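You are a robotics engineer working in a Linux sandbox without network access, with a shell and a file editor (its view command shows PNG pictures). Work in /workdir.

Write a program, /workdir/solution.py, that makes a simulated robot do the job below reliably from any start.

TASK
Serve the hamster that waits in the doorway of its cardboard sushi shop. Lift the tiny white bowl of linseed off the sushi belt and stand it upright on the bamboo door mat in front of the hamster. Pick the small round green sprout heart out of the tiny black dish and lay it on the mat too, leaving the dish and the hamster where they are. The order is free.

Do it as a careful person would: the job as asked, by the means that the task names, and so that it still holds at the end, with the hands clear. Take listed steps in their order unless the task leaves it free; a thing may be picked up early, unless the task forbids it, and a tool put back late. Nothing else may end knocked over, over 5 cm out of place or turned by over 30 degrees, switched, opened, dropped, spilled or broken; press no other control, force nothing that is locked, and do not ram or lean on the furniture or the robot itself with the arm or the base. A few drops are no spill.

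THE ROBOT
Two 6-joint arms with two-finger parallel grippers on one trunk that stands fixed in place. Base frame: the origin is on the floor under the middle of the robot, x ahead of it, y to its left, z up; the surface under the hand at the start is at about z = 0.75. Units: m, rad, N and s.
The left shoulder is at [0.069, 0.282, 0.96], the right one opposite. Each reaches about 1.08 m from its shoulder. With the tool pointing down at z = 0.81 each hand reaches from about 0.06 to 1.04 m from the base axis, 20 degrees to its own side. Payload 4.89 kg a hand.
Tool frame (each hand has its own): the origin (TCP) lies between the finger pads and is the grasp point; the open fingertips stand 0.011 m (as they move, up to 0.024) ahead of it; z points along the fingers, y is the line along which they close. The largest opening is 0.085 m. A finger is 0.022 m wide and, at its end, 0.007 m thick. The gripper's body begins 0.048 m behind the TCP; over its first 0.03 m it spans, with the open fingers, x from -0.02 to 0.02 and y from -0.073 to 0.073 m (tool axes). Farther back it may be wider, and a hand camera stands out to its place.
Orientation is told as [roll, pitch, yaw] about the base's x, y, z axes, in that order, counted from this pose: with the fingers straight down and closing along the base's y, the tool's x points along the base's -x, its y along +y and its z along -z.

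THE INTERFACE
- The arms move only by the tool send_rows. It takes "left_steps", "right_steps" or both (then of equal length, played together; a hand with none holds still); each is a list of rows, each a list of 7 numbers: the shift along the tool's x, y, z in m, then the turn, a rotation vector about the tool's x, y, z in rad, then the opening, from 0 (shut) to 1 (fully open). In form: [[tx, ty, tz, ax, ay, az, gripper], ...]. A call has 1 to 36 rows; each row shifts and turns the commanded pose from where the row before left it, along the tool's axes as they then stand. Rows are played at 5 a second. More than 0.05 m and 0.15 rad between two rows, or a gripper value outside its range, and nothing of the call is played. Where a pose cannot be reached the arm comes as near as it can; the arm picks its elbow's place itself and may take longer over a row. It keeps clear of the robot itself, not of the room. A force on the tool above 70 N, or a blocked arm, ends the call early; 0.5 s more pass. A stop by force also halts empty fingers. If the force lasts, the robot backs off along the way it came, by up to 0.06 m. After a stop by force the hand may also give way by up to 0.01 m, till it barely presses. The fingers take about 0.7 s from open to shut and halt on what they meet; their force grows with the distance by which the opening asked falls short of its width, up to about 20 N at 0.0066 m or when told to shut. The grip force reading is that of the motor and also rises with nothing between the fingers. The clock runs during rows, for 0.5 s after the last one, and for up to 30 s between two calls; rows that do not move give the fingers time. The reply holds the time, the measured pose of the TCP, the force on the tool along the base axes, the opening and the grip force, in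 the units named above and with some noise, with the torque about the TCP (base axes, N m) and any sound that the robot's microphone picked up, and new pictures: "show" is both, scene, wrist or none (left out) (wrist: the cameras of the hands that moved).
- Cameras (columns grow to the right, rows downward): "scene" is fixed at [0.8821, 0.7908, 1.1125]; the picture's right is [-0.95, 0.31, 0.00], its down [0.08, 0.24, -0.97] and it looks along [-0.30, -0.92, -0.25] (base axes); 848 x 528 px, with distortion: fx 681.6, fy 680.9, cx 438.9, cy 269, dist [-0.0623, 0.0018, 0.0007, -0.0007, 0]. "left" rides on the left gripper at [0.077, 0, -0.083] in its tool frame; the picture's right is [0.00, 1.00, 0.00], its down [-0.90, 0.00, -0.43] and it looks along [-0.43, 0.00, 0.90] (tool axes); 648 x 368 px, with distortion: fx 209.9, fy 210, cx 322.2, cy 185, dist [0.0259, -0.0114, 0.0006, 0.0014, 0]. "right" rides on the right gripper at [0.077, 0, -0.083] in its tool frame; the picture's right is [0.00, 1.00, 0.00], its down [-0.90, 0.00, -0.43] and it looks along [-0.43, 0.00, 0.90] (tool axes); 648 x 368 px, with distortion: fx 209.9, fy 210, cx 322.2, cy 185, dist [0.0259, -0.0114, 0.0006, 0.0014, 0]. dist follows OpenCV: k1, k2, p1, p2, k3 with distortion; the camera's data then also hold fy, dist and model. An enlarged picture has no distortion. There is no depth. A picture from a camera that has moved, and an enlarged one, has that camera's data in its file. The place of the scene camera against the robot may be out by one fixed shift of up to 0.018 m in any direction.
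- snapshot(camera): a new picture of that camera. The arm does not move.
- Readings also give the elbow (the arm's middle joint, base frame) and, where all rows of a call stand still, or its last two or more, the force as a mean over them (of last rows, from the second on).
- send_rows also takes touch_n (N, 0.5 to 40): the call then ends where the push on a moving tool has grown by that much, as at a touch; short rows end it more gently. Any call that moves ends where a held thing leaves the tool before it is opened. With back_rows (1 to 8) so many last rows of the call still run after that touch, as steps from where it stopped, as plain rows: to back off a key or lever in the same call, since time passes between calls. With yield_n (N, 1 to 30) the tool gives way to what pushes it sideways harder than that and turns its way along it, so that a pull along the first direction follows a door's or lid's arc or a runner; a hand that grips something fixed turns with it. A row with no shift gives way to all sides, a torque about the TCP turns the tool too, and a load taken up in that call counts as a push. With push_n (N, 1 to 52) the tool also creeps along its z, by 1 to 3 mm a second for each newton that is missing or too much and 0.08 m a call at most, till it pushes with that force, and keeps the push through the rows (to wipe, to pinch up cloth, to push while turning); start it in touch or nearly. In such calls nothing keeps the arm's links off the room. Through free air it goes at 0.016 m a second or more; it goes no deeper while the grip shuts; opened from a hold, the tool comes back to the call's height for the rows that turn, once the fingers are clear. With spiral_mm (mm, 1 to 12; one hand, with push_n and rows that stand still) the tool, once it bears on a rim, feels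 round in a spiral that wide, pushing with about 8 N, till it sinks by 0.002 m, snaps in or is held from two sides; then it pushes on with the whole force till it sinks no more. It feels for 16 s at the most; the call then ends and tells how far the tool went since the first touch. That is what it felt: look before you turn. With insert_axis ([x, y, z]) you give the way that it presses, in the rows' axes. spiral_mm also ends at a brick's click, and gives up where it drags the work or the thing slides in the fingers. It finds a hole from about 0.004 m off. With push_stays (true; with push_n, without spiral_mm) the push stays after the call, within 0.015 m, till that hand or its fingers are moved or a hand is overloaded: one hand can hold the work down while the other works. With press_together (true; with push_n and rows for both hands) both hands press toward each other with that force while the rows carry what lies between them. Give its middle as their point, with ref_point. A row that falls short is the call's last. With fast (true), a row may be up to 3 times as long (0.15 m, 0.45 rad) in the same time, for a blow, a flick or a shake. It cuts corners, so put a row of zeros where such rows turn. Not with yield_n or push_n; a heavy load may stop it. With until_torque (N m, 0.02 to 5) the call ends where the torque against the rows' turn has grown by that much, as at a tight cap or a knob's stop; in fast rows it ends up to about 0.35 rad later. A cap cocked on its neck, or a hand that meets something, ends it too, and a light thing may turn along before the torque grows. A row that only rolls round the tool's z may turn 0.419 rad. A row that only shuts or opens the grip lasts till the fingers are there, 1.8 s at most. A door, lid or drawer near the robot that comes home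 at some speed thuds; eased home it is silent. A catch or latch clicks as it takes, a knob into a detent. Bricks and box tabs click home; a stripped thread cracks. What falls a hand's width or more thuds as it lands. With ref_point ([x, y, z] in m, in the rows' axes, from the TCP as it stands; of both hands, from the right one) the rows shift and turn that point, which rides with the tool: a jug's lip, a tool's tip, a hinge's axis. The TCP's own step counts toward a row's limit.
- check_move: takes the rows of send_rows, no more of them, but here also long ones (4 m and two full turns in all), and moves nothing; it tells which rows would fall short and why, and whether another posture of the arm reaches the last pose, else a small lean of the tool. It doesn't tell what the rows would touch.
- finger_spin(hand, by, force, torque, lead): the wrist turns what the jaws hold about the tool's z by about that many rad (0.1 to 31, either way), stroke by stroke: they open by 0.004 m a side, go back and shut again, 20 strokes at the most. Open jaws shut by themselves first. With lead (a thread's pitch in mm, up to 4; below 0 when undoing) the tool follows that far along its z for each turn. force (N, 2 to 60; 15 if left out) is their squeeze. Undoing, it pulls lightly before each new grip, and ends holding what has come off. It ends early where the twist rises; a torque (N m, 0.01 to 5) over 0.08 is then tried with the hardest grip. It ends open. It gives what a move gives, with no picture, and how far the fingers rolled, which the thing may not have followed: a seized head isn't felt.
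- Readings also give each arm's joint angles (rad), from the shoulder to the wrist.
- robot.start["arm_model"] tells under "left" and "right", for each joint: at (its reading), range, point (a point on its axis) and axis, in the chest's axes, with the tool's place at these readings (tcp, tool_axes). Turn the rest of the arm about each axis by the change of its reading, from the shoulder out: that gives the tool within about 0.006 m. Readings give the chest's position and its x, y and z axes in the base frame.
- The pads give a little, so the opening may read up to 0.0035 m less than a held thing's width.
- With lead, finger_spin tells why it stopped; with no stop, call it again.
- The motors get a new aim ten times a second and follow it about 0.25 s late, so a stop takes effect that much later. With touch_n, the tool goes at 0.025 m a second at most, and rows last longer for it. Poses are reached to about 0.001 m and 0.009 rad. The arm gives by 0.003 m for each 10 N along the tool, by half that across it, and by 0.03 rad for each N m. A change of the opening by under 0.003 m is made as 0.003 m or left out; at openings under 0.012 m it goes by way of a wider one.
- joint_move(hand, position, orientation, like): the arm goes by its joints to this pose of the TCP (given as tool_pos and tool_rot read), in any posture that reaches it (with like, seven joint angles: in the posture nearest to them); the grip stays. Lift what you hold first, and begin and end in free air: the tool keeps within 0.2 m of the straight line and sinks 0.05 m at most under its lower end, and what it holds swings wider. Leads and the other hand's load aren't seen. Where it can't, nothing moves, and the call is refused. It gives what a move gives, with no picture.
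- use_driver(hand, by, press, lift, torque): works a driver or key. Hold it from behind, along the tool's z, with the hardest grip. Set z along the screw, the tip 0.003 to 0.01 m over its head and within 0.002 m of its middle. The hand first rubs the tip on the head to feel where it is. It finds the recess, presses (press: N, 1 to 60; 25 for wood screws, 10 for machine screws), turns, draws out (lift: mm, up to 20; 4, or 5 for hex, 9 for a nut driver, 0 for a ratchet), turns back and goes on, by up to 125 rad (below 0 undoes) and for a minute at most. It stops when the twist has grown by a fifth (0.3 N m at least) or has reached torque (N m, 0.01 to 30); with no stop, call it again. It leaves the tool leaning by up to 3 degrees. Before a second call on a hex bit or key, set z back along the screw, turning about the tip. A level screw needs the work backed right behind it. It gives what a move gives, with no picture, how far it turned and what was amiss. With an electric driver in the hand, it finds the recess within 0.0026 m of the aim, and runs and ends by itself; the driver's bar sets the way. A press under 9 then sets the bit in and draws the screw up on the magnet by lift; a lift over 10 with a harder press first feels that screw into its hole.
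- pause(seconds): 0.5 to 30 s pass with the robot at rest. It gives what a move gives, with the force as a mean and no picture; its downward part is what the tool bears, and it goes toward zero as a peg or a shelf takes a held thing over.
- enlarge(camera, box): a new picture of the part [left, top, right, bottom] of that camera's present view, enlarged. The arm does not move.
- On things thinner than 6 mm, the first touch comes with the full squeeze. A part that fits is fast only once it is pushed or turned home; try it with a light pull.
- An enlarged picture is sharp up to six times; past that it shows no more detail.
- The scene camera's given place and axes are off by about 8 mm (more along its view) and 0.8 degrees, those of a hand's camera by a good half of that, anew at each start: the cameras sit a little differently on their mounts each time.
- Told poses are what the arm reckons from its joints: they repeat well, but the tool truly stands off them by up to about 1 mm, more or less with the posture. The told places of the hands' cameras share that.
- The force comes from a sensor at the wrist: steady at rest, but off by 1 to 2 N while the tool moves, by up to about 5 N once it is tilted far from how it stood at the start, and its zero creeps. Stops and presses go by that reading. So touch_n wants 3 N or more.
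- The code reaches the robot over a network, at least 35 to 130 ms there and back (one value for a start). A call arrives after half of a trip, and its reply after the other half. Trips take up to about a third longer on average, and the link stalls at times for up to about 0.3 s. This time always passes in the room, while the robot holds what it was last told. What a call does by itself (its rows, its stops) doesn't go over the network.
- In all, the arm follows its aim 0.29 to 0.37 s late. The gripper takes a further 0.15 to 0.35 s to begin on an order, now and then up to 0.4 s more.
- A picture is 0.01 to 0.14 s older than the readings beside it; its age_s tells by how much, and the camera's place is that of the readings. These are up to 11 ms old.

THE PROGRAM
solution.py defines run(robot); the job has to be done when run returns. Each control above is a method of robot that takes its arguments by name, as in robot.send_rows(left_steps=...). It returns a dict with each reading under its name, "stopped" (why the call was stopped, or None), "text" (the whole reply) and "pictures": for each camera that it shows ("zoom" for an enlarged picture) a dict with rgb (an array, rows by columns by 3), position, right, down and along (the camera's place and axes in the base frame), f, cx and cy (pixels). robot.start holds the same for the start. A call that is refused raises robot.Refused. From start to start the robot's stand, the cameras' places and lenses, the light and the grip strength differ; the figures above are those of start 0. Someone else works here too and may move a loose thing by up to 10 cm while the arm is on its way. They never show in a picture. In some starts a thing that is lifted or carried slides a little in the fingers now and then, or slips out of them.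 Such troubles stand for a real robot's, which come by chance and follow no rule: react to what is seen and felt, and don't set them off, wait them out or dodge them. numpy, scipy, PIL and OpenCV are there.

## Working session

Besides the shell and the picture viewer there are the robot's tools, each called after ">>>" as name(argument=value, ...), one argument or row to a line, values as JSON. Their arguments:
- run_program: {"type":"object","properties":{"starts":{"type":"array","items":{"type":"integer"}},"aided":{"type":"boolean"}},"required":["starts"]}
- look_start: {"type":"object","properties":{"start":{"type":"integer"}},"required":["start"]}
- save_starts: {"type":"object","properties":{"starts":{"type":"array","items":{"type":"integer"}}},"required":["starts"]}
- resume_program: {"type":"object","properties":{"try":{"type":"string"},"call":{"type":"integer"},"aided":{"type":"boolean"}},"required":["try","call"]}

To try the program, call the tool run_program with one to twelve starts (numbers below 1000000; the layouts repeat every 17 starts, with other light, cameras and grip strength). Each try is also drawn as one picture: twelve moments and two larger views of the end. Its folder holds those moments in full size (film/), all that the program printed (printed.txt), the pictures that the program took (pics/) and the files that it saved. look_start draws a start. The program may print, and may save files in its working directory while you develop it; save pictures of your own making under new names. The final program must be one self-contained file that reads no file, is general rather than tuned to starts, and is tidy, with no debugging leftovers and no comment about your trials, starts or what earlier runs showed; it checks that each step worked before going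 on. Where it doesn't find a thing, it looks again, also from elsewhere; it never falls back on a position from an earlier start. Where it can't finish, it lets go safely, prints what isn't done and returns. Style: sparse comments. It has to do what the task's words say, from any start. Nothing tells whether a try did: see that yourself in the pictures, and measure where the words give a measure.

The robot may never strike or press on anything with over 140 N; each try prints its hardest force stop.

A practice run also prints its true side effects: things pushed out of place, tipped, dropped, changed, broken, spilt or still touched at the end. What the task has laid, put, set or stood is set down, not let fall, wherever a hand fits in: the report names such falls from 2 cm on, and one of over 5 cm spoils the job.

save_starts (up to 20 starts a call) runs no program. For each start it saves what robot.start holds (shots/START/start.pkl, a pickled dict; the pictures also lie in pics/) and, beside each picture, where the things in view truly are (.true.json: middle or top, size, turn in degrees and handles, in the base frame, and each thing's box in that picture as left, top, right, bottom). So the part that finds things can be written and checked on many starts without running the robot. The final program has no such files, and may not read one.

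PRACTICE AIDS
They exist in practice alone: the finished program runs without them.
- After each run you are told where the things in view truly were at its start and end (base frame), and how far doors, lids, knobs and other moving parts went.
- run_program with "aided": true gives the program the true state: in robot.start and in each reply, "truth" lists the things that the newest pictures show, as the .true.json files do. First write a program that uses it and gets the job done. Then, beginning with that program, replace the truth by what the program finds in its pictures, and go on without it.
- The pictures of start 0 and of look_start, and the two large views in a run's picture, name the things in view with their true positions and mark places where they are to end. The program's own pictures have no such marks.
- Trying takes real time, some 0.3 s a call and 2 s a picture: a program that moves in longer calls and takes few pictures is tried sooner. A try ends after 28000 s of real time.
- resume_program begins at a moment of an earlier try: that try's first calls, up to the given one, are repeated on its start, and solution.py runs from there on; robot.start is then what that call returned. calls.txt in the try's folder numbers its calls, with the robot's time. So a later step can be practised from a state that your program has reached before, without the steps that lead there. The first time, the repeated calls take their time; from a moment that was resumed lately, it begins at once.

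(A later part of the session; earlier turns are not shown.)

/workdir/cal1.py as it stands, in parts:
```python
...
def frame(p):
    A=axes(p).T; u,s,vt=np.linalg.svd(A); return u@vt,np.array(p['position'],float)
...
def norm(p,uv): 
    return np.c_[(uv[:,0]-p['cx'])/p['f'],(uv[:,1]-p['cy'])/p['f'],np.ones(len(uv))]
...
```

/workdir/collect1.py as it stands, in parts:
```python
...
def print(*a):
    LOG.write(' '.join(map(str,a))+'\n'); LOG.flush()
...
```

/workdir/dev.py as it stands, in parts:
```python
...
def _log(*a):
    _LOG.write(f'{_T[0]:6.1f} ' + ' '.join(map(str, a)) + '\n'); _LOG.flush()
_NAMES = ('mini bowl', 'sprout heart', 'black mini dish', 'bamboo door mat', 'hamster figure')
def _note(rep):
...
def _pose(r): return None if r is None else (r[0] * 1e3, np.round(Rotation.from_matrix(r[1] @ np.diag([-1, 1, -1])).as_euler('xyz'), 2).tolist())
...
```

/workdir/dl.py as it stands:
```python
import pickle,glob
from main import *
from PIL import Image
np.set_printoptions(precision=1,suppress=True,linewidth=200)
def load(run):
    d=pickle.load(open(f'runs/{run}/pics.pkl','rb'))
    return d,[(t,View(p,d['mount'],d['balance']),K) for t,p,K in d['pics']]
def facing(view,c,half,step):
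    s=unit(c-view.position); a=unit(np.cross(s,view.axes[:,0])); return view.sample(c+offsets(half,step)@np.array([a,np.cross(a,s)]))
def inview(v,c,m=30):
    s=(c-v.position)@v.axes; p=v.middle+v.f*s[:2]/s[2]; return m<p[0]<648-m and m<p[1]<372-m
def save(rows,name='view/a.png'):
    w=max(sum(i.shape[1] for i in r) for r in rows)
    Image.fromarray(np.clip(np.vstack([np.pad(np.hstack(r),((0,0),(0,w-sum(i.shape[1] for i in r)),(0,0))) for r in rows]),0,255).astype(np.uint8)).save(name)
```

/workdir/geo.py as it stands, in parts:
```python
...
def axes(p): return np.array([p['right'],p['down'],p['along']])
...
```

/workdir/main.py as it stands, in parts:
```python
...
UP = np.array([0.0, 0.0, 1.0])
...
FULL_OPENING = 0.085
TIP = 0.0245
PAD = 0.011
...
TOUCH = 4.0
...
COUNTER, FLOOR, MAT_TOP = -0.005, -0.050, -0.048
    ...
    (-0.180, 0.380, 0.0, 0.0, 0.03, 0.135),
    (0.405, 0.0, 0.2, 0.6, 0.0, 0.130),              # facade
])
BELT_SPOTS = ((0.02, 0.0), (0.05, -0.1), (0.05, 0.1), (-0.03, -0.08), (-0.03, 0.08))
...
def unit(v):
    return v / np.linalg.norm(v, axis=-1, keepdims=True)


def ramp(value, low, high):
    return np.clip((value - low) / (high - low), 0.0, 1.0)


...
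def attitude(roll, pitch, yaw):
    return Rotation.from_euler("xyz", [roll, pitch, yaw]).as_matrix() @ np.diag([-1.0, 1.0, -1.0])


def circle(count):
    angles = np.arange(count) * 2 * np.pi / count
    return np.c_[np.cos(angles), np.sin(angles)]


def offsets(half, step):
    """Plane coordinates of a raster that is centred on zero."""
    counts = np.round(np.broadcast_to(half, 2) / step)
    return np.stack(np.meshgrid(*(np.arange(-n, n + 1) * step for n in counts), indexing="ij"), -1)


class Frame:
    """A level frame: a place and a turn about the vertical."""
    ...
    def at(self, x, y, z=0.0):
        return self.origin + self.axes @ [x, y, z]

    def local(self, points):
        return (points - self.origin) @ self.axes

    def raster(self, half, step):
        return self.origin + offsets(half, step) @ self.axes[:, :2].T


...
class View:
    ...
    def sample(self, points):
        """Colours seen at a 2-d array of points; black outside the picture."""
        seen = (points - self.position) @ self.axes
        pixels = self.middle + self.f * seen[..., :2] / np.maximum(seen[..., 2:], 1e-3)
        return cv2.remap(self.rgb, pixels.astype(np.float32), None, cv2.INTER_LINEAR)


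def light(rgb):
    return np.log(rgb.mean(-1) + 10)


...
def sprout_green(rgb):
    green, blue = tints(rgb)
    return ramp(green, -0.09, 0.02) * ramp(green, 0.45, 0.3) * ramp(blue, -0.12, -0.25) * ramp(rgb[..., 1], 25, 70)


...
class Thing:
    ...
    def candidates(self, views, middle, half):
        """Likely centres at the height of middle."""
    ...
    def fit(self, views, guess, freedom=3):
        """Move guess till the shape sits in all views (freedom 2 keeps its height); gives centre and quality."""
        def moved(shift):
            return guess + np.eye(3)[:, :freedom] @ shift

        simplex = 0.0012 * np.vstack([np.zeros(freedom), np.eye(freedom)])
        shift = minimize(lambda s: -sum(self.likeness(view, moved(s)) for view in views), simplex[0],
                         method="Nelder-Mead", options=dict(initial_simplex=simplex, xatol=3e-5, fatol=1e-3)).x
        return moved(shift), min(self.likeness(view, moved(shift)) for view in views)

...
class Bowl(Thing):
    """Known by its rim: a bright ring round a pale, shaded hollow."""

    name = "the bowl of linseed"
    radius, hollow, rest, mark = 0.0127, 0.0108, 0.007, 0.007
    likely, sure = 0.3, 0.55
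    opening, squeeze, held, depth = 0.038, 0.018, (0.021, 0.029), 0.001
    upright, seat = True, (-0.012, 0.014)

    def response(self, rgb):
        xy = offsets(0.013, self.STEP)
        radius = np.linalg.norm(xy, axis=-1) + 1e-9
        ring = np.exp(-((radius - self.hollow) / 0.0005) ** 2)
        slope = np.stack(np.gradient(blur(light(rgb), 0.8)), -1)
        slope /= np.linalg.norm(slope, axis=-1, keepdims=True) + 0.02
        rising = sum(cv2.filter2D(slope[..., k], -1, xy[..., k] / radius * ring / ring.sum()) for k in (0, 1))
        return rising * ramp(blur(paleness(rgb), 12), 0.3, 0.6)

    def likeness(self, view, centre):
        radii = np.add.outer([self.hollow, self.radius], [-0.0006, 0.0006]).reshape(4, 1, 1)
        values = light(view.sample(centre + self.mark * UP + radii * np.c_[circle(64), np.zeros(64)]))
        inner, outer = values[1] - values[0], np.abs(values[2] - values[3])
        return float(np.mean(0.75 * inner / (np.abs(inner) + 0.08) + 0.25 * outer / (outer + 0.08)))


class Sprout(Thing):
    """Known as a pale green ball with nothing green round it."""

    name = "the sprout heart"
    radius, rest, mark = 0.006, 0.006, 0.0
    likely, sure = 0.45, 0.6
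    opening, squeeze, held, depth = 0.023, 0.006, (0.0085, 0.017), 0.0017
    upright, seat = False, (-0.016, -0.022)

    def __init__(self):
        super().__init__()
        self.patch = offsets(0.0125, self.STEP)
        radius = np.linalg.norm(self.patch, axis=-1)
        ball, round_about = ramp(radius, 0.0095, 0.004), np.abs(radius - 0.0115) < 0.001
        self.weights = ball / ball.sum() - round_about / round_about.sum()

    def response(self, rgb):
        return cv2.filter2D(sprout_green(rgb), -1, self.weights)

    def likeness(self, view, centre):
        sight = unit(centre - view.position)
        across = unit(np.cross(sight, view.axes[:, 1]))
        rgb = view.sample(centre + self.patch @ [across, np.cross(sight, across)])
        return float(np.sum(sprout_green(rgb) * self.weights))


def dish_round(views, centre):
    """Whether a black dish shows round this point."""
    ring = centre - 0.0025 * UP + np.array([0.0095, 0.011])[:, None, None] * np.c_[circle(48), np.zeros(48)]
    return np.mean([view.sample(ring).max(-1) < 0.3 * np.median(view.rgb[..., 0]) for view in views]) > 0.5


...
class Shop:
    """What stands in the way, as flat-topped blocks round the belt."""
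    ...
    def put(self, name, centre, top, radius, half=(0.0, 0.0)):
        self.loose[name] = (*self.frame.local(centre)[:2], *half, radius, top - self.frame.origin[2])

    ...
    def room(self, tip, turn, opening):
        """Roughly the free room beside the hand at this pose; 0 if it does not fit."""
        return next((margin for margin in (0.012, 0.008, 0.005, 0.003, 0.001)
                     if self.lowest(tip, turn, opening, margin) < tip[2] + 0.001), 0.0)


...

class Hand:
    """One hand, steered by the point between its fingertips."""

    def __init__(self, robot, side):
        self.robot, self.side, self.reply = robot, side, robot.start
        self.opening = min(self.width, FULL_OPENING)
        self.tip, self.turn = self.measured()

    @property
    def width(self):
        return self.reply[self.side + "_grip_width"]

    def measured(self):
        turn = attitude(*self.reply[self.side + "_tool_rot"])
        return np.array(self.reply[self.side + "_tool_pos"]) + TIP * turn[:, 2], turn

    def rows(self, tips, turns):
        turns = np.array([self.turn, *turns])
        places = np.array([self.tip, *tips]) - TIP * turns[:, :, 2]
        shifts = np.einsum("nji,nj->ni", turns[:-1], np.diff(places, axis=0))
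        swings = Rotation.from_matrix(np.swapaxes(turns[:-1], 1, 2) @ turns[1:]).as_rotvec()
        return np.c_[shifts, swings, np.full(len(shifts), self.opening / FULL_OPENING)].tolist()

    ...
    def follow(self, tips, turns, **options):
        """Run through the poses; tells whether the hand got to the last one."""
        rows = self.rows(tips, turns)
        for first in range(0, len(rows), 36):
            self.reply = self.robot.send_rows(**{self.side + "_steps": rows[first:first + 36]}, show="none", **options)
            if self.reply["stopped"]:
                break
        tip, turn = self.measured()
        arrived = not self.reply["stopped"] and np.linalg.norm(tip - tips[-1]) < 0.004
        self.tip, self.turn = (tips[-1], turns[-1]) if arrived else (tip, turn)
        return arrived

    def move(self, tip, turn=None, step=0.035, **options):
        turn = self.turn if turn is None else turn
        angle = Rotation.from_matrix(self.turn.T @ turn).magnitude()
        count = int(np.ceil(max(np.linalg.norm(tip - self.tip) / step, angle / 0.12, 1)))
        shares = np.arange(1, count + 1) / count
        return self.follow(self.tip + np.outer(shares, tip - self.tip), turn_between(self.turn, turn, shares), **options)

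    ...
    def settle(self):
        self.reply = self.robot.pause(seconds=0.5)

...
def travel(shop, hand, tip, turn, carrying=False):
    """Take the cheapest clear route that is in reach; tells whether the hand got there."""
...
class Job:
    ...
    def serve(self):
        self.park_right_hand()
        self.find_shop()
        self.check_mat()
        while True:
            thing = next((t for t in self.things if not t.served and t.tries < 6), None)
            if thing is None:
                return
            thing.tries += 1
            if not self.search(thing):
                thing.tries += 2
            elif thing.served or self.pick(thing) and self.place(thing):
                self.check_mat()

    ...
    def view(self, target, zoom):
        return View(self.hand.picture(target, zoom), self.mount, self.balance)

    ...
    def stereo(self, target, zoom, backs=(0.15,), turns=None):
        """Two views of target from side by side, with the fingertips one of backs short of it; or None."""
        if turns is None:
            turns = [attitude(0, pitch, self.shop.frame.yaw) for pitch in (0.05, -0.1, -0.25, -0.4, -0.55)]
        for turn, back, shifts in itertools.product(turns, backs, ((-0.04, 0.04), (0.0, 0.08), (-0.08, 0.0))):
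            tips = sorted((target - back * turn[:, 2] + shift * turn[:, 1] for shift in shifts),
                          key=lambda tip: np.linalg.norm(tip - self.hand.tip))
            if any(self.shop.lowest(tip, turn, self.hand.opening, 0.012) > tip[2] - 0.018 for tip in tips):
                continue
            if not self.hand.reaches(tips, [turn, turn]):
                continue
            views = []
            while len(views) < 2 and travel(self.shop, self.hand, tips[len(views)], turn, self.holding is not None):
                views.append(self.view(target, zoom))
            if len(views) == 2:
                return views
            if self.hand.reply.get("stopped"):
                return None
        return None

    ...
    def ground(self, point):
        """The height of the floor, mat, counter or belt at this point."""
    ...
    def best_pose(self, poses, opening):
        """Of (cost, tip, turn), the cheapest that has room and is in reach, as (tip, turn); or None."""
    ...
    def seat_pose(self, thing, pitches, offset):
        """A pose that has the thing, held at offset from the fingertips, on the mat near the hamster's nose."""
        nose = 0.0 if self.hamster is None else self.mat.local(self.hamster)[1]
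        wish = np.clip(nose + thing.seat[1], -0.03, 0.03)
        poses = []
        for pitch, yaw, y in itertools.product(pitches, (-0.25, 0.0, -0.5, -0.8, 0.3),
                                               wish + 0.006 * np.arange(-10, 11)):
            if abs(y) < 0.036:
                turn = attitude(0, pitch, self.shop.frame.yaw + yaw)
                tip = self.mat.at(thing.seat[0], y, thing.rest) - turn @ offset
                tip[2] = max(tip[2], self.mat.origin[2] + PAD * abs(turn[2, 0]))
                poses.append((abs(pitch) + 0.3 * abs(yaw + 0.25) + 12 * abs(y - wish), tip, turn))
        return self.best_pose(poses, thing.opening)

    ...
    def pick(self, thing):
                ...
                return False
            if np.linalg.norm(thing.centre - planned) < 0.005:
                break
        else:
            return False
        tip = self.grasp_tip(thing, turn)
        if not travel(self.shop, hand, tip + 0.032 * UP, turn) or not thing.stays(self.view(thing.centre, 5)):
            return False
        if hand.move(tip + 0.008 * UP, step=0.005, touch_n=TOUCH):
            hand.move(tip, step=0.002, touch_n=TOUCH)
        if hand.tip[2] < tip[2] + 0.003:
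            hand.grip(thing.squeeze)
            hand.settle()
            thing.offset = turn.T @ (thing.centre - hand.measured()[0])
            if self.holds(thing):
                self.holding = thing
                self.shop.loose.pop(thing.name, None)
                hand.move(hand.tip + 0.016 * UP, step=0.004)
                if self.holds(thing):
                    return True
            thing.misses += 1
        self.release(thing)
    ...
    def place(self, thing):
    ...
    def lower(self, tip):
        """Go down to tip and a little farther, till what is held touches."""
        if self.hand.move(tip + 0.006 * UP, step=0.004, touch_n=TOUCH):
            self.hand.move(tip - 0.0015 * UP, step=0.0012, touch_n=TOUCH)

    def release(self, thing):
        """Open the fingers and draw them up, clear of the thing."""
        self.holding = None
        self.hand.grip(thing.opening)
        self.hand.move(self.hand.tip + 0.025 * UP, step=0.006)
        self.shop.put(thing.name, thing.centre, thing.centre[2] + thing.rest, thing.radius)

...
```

View /workdir/view/a.png

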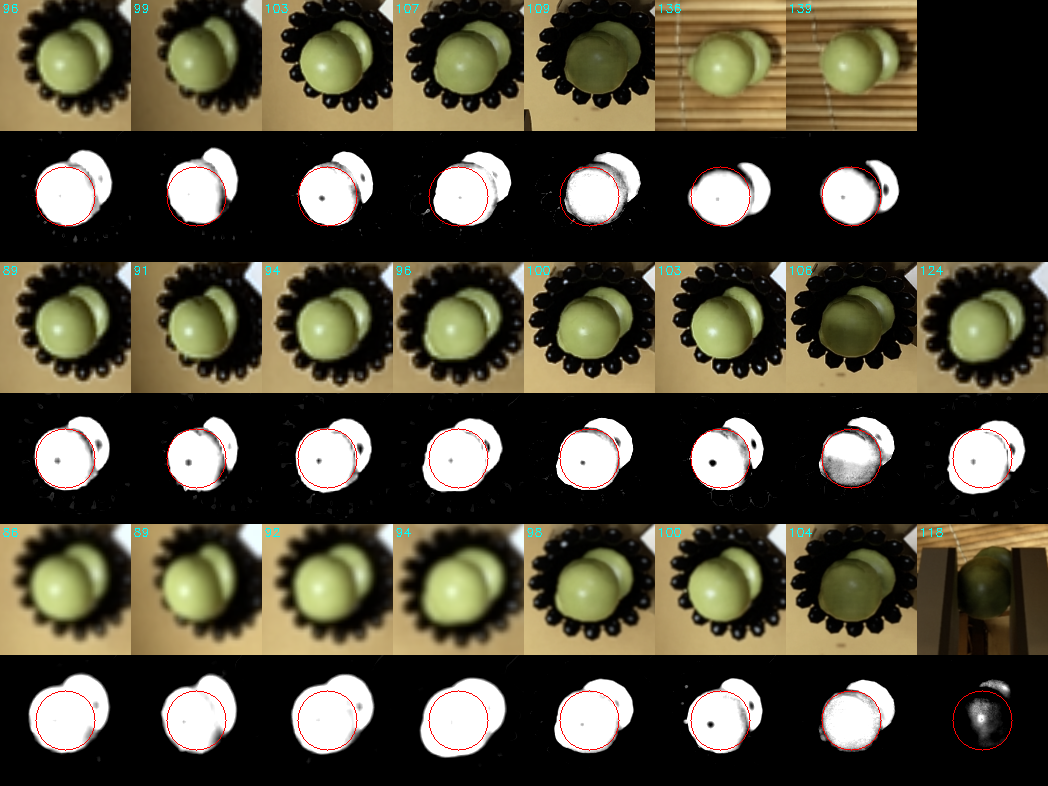

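```bash
cd /workdir; python - <<'E'
s=open('main.py').read()
a=s.index('class Sprout(Thing):'); b=s.index('def dish_round')
s=s[:a]+'''class Sprout(Thing):
    """Known as a pale green ball; the leaves under it spoil a plain centroid, so its round edge is fitted."""

    name = "the sprout heart"
    radius, rest, mark = 0.0062, 0.006, 0.0
    likely, sure = 0.45, 0.5
    opening, squeeze, held, depth = 0.023, 0.006, (0.0085, 0.017), 0.0017
    upright, seat = False, (-0.016, -0.022)

    def response(self, rgb):
        radius = np.linalg.norm(offsets(0.0125, self.STEP), axis=-1)
        ball, round_about = radius < self.radius, np.abs(radius - 0.0115) < 0.001
        return cv2.filter2D(sprout_green(rgb), -1, ball / ball.sum() - round_about / round_about.sum())

    def likeness(self, view, centre):
        sight = unit(centre - view.position)
        across = unit(np.cross(sight, view.axes[:, 1]))
        radii = (self.radius + np.array([-0.003, -0.0015, -0.0005, 0.0005])).reshape(4, 1, 1)
        rgb = view.sample(centre + radii * (circle(64) @ [across, np.cross(sight, across)]))
        green, values = sprout_green(rgb), light(rgb)
        edge = np.abs(values[2] - values[3]) + 0.5 * np.maximum(green[2] - green[3], 0)
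        return float(np.mean(green[:2].max(0) * edge / (edge + 0.12)))


'''+s[b:]
s=s.replace('''        simplex = 0.0012 * np.vstack([np.zeros(freedom), np.eye(freedom)])
        shift = minimize(lambda s: -sum(self.likeness(view, moved(s)) for view in views), simplex[0],
                         method="Nelder-Mead", options=dict(initial_simplex=simplex, xatol=3e-5, fatol=1e-3)).x
''','''        def mismatch(shift):
            return -sum(self.likeness(view, moved(shift)) for view in views)

        sight = unit(guess - np.mean([view.position for view in views], 0))
        starts = [(np.array([x, y, 0.0]) + z * sight)[:freedom] * 0.001 for x in range(-3, 4) for y in range(-3, 4)
                  for z in ((-6, -3, 0, 3, 6) if freedom == 3 else (0,))]
        simplex = min(starts, key=mismatch) + 0.0007 * np.vstack([np.zeros(freedom), np.eye(freedom)])
        shift = minimize(mismatch, simplex[0], method="Nelder-Mead",
                         options=dict(initial_simplex=simplex, xatol=3e-5, fatol=1e-3)).x
''')
s=s.replace("ramp(green, 0.45, 0.3) * ramp(blue, -0.12, -0.25) * ramp(rgb[..., 1], 25, 70)","ramp(green, 0.55, 0.4) * ramp(blue, -0.12, -0.25) * ramp(rgb[..., 1], 15, 45)")
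open('main.py','w').write(s)
E
cat > t4.py <<'E'
from dl import *
import sys,time
th=Sprout()
if len(sys.argv)>1: th.radius=float(sys.argv[1])
ALL=[];FALSE=[]
for run in ['009_start0']+[f'010_start{s}' for s in (2,17,18,19,20,21,22,23)]:
    d,P=load(run); out=[]
    for (t0,a,K0),(t1,b,K) in zip(P[8:],P[9:]):
        if np.abs(a.axes-b.axes).max()>.02 or abs(np.linalg.norm(a.position-b.position)-.08)>.003 or t1>200: continue
        c=K.get('sprout heart')
        if c is None or not(inview(a,c) and inview(b,c)): continue
        best=None
        for lv in (-.002,FLOOR+.001):
            for g in th.candidates([a,b],np.r_[c[:2],d['belt'][0][2]+lv+.006],(.1,.15)):
                p,q=th.fit([a,b],g); e=(p-c)*1e3; e[2]-=(d['belt'][0][2]-.806)*1e3
                if np.linalg.norm(e)<9: best=max(best or (0,),(q,e.tolist(),round(a.f/212,1)))
                else: FALSE.append((round(q,2),(p*1e3).astype(int).tolist()))
        if best: out.append(f'{best[2]}x q{best[0]:.2f}{np.array(best[1])}'); ALL.append([best[0],*best[1]])
        else: out.append(f'none@{t1:.0f}')
    if len(sys.argv)==1: print(run,*out[:6])
A=np.array(ALL); print(len(A),'q',np.percentile(A[:,0],[0,10,50])*100,'mean',A[:,1:].mean(0),'sd',A[:,1:].std(0),'max',abs(A[:,1:]).max(0),sorted(FALSE)[-3:])
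E
python t4.py; for r in 0.0058 0.006 0.0064; do python t4.py $r; done
```

```text
009_start0 2.0x q0.85[-1.4  1.5  1. ] 2.0x q0.85[-1.2  0.8  0.3] 3.5x q0.88[-1.1  1.6  1.2] 3.0x q0.72[ 0.1 -0.2 -1. ]
010_start2 2.0x q0.83[-0.7  0.4  1.1] 2.0x q0.83[-0.7  0.4  1.1] 3.5x q0.84[-0.2  0.8  0.7] 3.0x q0.73[0.1 0.1 0.6]
010_start17 2.0x q0.84[ 0.5 -0.6  1.4] 2.0x q0.83[-0.   0.3  2.8] 3.5x q0.85[ 0.9 -0.4  0.9] 3.0x q0.76[ 1.1 -0.3  1.2]
010_start18 2.0x q0.86[0.3 0.2 1.2] 2.0x q0.87[0.  0.4 1.1] 2.0x q0.85[ 0.1 -0.4  1.1] 3.5x q0.89[ 0.6 -0.3  0. ] 2.0x q0.86[ 1.9 -1.2 -1.3] 2.0x q0.86[ 1.4 -1.4  0.3]
010_start19 2.0x q0.82[-0.1 -1.3  1.1] 2.0x q0.81[-0.  -1.1  1.1] 3.5x q0.84[ 0.4 -0.8  1.1] 3.0x q0.77[-0.1 -1.6  1.4]
010_start20 2.0x q0.84[0.7 0.  1.6] 2.0x q0.85[0.8 0.3 1.8] 3.5x q0.83[0.3 0.8 2.6] 3.0x q0.77[0.8 0.4 0.6] 2.0x q0.73[0.2 0.4 1.2] 3.0x q0.75[0.5 0.4 1.6]
010_start21 2.0x q0.86[-1.4  2.7  1.2] 2.0x q0.85[-1.4  2.6  1.6] 2.0x q0.83[ 0.3  1.  -1.4] 2.0x q0.89[-1.2  1.7  0.1] 2.0x q0.85[-0.1  0.8  0.8] 3.5x q0.86[-0.1  1.4 -1.3]
010_start22 2.0x q0.84[-0.4 -0.   1.9] 2.0x q0.85[-0.1 -0.7  1.1] 3.5x q0.86[ 0.5 -0.5  0.1] 3.0x q0.78[-0.1 -0.6  1.3]
010_start23 2.0x q0.82[-0.5 -0.7  0.1] 2.0x q0.82[-0.7 -0.5  0.7] 2.0x q0.78[-0.2 -1.5  3.8] 3.5x q0.83[ 1.3 -1.1 -1.7] 3.0x q0.74[ 0.6  0.  -0.7] 2.0x q0.72[ 0.4  0.1 -0.1]
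56 q [67.9 73.1 83.3] mean [0.1 0.1 0.6] sd [0.8 1.  1.2] max [2.9 2.7 3.8] [(0.54, [821, -10, 768]), (0.54, [870, 40, 773]), (0.56, [872, 37, 771])]
56 q [72.8 75.9 79.6] mean [0.  0.1 1.4] sd [1.1 1.1 1.6] max [2.7 2.8 4. ] [(0.57, [871, 38, 769]), (0.58, [872, 36, 768]), (0.59, [872, 36, 768])]
56 q [74.  75.6 81.7] mean [-0.1  0.2  1.1] sd [0.9 1.1 1.2] max [1.9 2.9 5.7] [(0.56, [820, -10, 768]), (0.56, [871, 39, 770]), (0.56, [872, 36, 768])]
56 q [65.6 68.1 81.5] mean [ 0.1 -0.1  0.3] sd [1.  1.  1.9] max [2.5 3.1 7.2] [(0.52, [870, 42, 776]), (0.53, [822, -10, 772]), (0.54, [820, -9, 771])]
```

```bash
cd /workdir; grep "best_match\|hamster\|seat_pose" runs/010_start18/log.txt | cut -c1-120; cat > t5.py <<'E'
from dl import *
d,P=load('010_start18')
shop=Shop(Frame(*d['belt'])); mat=Frame(*d['mat'])
shop.put('bowl',np.array([.9245,.053,.7641]),.7711,.0127)
for yaw in (0,-.25,-.5,-.8):
    turn=attitude(0,-.33,yaw); print(yaw,[int(shop.room(mat.at(-.016,y,.0045),turn,.023)*1e3) for y in np.arange(-.036,0,.003)])
E
python t5.py
```

```text
   6.0 best_match 0.68 [757. 194. 805.] 0.000 cpu0.1
  28.8 best_match 0.67 [751.  202.  805.1] 0.000 cpu1.1
  36.5 best_match 0.80 [935.5  33.5 757.1] -0.000 cpu0.3
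  36.5 best_match 0.81 [935.5  33.5 757.1] -0.025 cpu0.1
  36.5 find_hamster [960.7  42.9 785.1] cpu0.0
  42.6 seat_pose (array([924.1,  57.8, 764.1]), [0.0, -0.33, 0.0]) cpu0.1
  60.2 seat_pose (array([924.9,  52.3, 763. ]), [0.0, -0.33, 0.0]) cpu0.1
  85.3 best_match 0.76 [935.   33.5 757.1] -0.000 cpu0.3
  85.3 best_match 0.76 [935.   33.5 757.1] -0.025 cpu0.1
  85.3 find_hamster [964.7  42.8 785.1] cpu0.0
 114.2 seat_pose None cpu0.6
 153.6 seat_pose (array([919. ,  10. , 761.5]), [0.0, -0.42, -0.5]) cpu0.5
 173.2 best_match 0.75 [935.   34.  757.1] -0.000 cpu0.2
 173.2 best_match 0.76 [934.5  34.  757.1] 0.025 cpu0.1
 173.2 find_hamster [964.7  42.8 785.1] cpu0.0
 173.2 END [(True, 1), (True, 2)] {'mini bowl': (array([924.,  54., 765.]), 0), 'sprout heart': (array([920.,  10., 764.
0 [0, 0, 0, 0, 0, 0, 0, 0, 0, 0, 0, 0]
-0.25 [0, 0, 0, 0, 0, 0, 0, 0, 0, 0, 0, 0]
-0.5 [0, 0, 0, 0, 1, 0, 0, 0, 0, 0, 0, 0]
-0.8 [0, 0, 0, 0, 0, 0, 0, 0, 0, 0, 0, 0]
```

```bash
cd /workdir; cat > t5.py <<'E'
from dl import *
rows=[];r=[]
for run in ['009_start0']+[f'010_start{s}' for s in (2,17,18,19,20,21,22,23)]:
    d,P=load(run); belt=Frame(*d['belt']); K=P[-1][2]; m=K['bamboo door mat']
    print(run,(belt.origin-m+[.9355,-.016,.757])*1e3,round(belt.yaw,3),'mat local',belt.local(m)*1e3,'mat err',(d['mat'][0]-m)*1e3)
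for run,k in (('010_start18',8),('010_start19',9)):
    d,P=load(run); belt=Frame(*d['belt']); v=P[k][1]
    im=v.sample(Frame(belt.at(.17,-.16,FLOOR),belt.yaw).raster((.1,.12),.0004)).copy()
    for y in range(-280,-39,20): u=int((y+280)/.4); cv2.line(im,(u,0),(u,500),(0,120,255),1); cv2.putText(im,str(y),(u+1,10),0,.35,(255,255,255))
    for x in range(80,271,20): u=int((x-70)/.4); cv2.line(im,(0,u),(600,u),(0,120,255),1); cv2.putText(im,str(x),(1,u-2),0,.35,(255,255,255))
    r.append(im); print(belt.local(v.position)*1e3)
save([r])
E
python t5.py
```

```text
009_start0 [749.4 153.  806. ] 0.01 mat local [ 184.4 -170.8  -49. ] mat err [-2.9  0.8  1. ]
010_start2 [749.5 151.  807.4] 0.0 mat local [ 186.  -167.   -50.4] mat err [-2.   0.   2.4]
010_start17 [750.5 151.  805.8] 0.0 mat local [ 185.  -167.   -48.8] mat err [-1.  -1.   0.8]
010_start18 [750.5 152.  805.1] 0.0 mat local [ 185.  -168.   -48.1] mat err [-0.5 -0.5  0.1]
010_start19 [750.5 151.  806.6] 0.0 mat local [ 185.  -167.   -49.6] mat err [-2.  -1.5  1.6]
010_start20 [751.5 152.  806.8] 0.0 mat local [ 184.  -168.   -49.8] mat err [-0.5 -0.5  1.8]
010_start21 [749.5 153.  806.2] 0.0 mat local [ 186.  -169.   -49.2] mat err [-1.5  1.5  1.2]
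010_start22 [750.5 150.  806. ] 0.0 mat local [ 185. -166.  -49.] mat err [-1.5 -1.   1. ]
010_start23 [750.5 153.  806. ] 0.0 mat local [ 185. -169.  -49.] mat err [-1.5  0.5  1. ]
[ 64.8 -68.4 219.6]
[  24.4 -148.   199.8]
```

View /workdir/view/a.png

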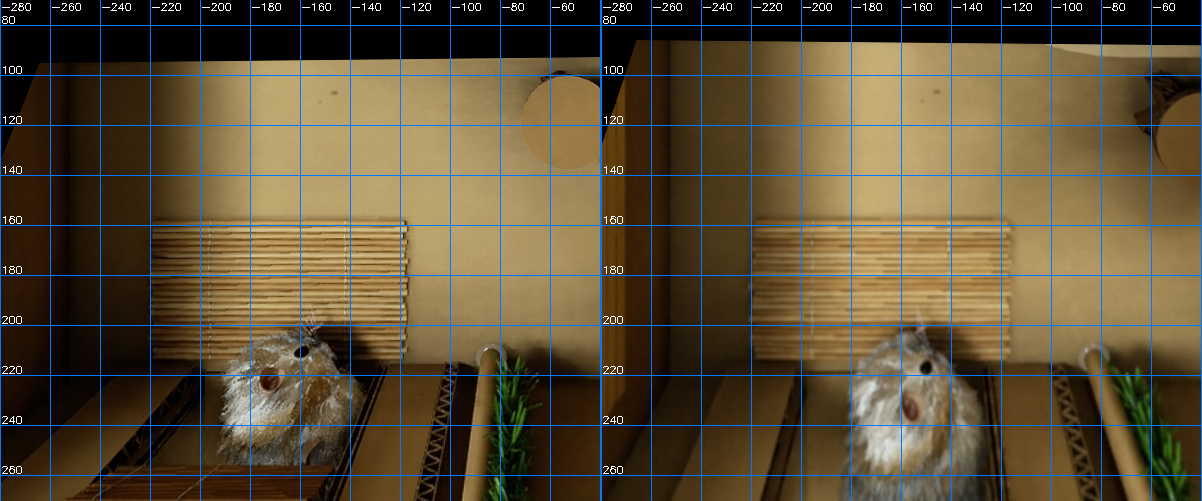

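```bash
cd /workdir; python - <<'E'
s=open('main.py').read()
def rep(a,b,n=1):
    global s
    assert s.count(a)>=1,a
    s=s.replace(a,b)
rep("    (0.405, 0.0, 0.2, 0.6, 0.0, 0.130),              # facade\n","    (0.411, 0.0, 0.2, 0.6, 0.0, 0.130),              # facade and its two poles\n    (0.214, -0.080, 0.0, 0.0, 0.012, 0.130),\n    (0.214, 0.168, 0.0, 0.0, 0.012, 0.130),\n")
rep("likely, sure = 0.45, 0.5","likely, sure = 0.45, 0.62")
rep("upright, seat = True, (-0.012, 0.014)","upright, seat = True, (-0.013, 0.021)")
rep("upright, seat = False, (-0.016, -0.022)","upright, seat = False, (-0.017, -0.020)")
a=s.index("class Hand:"); b=s.index("    def rows(self")
s=s[:a]+'''class Hand:
    """One hand, steered by the point between its fingertips."""

    def __init__(self, robot, side):
        self.robot, self.side = robot, side
        self.note(robot.start)
        self.opening = min(self.width, FULL_OPENING)

    def note(self, reply):
        self.turn = attitude(*reply[self.side + "_tool_rot"])
        self.tip = np.array(reply[self.side + "_tool_pos"]) + TIP * self.turn[:, 2]
        self.width, self.stopped = reply[self.side + "_grip_width"], bool(reply.get("stopped"))

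'''+s[b:]
rep('''            self.reply = self.robot.send_rows(**{self.side + "_steps": rows[first:first + 36]}, show="none", **options)
            if self.reply["stopped"]:
                break
        tip, turn = self.measured()
        arrived = not self.reply["stopped"] and np.linalg.norm(tip - tips[-1]) < 0.004
        self.tip, self.turn = (tips[-1], turns[-1]) if arrived else (tip, turn)
        return arrived
''','''            self.note(self.robot.send_rows(**{self.side + "_steps": rows[first:first + 36]}, show="none", **options))
            if self.stopped:
                return False
        return np.linalg.norm(self.tip - tips[-1]) < 0.006
''')
rep("self.reply = self.robot.pause(seconds=0.5)","self.note(self.robot.pause(seconds=0.5))")
rep('''if self.hand.reply.get("stopped"):''','''if self.hand.stopped:''')
rep("thing.offset = turn.T @ (thing.centre - hand.measured()[0])","thing.offset = hand.turn.T @ (thing.centre - hand.tip)")
rep('''        if hand.move(tip + 0.008 * UP, step=0.005, touch_n=TOUCH):
            hand.move(tip, step=0.002, touch_n=TOUCH)
''','''        if hand.move(tip + 0.007 * UP, turn, step=0.005, touch_n=TOUCH) and hand.move(tip, step=0.002, touch_n=TOUCH):
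            if hand.tip[2] > tip[2] + 0.0008:
                hand.move(tip, touch_n=TOUCH)
''')
rep('''            elif thing.served or self.pick(thing) and self.place(thing):''','''            elif not thing.served and self.pick(thing) and self.place(thing):''')
rep("wish = np.clip(nose + thing.seat[1], -0.03, 0.03)","wish = np.clip(nose, -0.011, 0.011) + thing.seat[1]")
rep("wish + 0.006 * np.arange(-10, 11)","wish + 0.004 * np.arange(-17, 18)")
rep("+ 12 * abs(y - wish)","+ 20 * abs(y - wish)")
open('main.py','w').write(s)
E
cat > scen.py <<'E'


# ---------------------------------------------------------------- dev scenarios (staged by the robot itself)
_POSES = [[0.5026, 0.3155], [0.5264, 0.3964], [0.3533, 0.6661], [0.6994, 0.3198], [0.5908, 0.4488], [0.4888, 0.3422], [0.591, 0.3701], [0.5897, 0.4512], [0.3572, 0.6659], [0.5106, 0.3258], [0.6054, 0.4682], [0.5546, 0.4027], [0.6492, 0.4401], [0.5658, 0.3594], [0.5402, 0.3487], [0.6083, 0.4516], [0.5144, 0.3243]]
_S = {}
_serve = Job.serve
def _sv(j):
    k = int(np.argmin(np.linalg.norm(np.array(_POSES) - j.robot.start['left_tool_pos'][:2], axis=1)))
    _S.update(SCEN.get(k, {})); _log('SCEN', k, _S); _serve(j)
Job.serve = _sv
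_follow = Hand.follow
def _fl(h, tips, turns, **o):
    j = _J[0]; th = j.holding
    if th is not None and _S.get('slip', (0,))[0] == type(th).__name__ and not o and len(tips) > 6:
        n = max(1, int(len(tips) * _S.pop('slip')[1]))
        _follow(h, tips[:n], turns[:n]); w = h.opening
        _log('STAGED SLIP at', h.tip * 1e3); h.opening = h.width + 0.004; _follow(h, [h.tip], [h.turn]); h.opening = w; _follow(h, [h.tip], [h.turn]); h.settle(); h.stopped = True
        return False
    return _follow(h, tips, turns, **o)
Hand.follow = _fl
_place = Job.place
def _pl(j, th):
    if _S.get('put', (0,))[0] == type(th).__name__:
        _, x, y = _S.pop('put'); c = j.shop.frame.at(x, y); c[2] = j.ground(c) + th.rest
        pit = [np.arcsin(j.hand.turn[2, 0])] if th.upright else (-0.05, -0.33, -0.42, -0.5, -0.58)
        poses = []
        for p in pit:
            for yaw in np.linspace(-1.75, 1.75, 15):
                R = attitude(0, p, yaw); tip = c - R @ th.offset; tip[2] = max(tip[2], c[2] - th.rest + PAD * abs(R[2, 0]))
                poses.append((abs(p) + .2 * abs(yaw), tip, R))
        pose = j.best_pose(poses, th.opening); _log('STAGED PUT', _pose(pose))
        if pose and travel(j.shop, j.hand, pose[0] + 0.022 * UP, pose[1], carrying=True):
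            old = th.centre; j.lower(pose[0]); th.centre = c; j.release(th)
            if x > .13: th.centre, th.served = j.mat.at(*th.seat, th.rest), True
            else: th.centre = old
            return True
    return _place(j, th)
Job.place = _pl
E
cat > cfg.py <<'E'
SCEN = {0: dict(put=('Sprout', .195, -.197)), 2: dict(put=('Sprout', .195, -.197)), 1: dict(slip=('Bowl', 0.0)), 3: dict(slip=('Bowl', 0.6)), 4: dict(slip=('Sprout', 0.0)), 5: dict(slip=('Sprout', 0.45)), 6: dict(put=('Bowl', -.052, .1)), 7: dict(put=('Bowl', .052, .05))}
E
echo 'cat main.py dev.py > solution.py; [ -n "$1" ] && cat cfg.py scen.py >> solution.py; python -c "import solution"; rm -f log.txt' > build.sh; sh build.sh s
cat > lg.sh <<'E'
grep -v "short\|best_match\|hamster \[\| rows .* touch.* w [0-9.]* [0-9.]*  $\|calibrate\| fit \|travel True\|rows [0-9]*  .* [0-9.]*  $" runs/$1/log.txt | sed 's/ cpu.*//; s/array//g; s/the bowl of linseed/B/; s/the sprout heart/S/; s/ dish [TF].*//; s/, .bamboo door.*//; s/  */ /g' | cut -c1-${2:-150}
E
cat > t6.py <<'E'
from dl import *
for run in ['009_start0']+[f'010_start{s}' for s in (2,17,18,19,20,21,22,23)]:
    d,P=load(run); o=[]
    for t,v,K in P:
        if v.f>1000:
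            for th,n in ((Bowl(),'mini bowl'),(Sprout(),'sprout heart')):
                if n in K and inview(v,K[n],100):
                    p,q=th.fit([v],K[n]+[0,0,d['belt'][0][2]-.806],2); o.append(f'{n[:4]} {q:.2f}{(p-K[n])[:2]*1e3}')
    print(run,*o)
E
python t6.py
```

```text
009_start0 mini 0.75[-0.7  1.1] spro 0.84[-1.1  1.9]
010_start2 mini 0.76[0.2 0.7] spro 0.80[-0.6  1.5]
010_start17 mini 0.78[ 1.2 -0.8] spro 0.82[ 0.7 -0.2]
010_start18 mini 0.82[ 0.8 -0.5] spro 0.86[0.1 0.1] spro 0.83[ 0.7 -0.4]
010_start19 mini 0.77[ 1.5 -0.9] spro 0.85[ 0.9 -0.3]
010_start20 mini 0.74[1.5 0.1] spro 0.82[1.7 0.1]
010_start21 mini 0.76[-0.6  1.2] spro 0.85[-1.1  2.5]
010_start22 mini 0.78[ 0.7 -0.7] spro 0.85[ 0.4 -0.5]
010_start23 mini 0.76[0.2 0.3] spro 0.84[0.  0.3]
```

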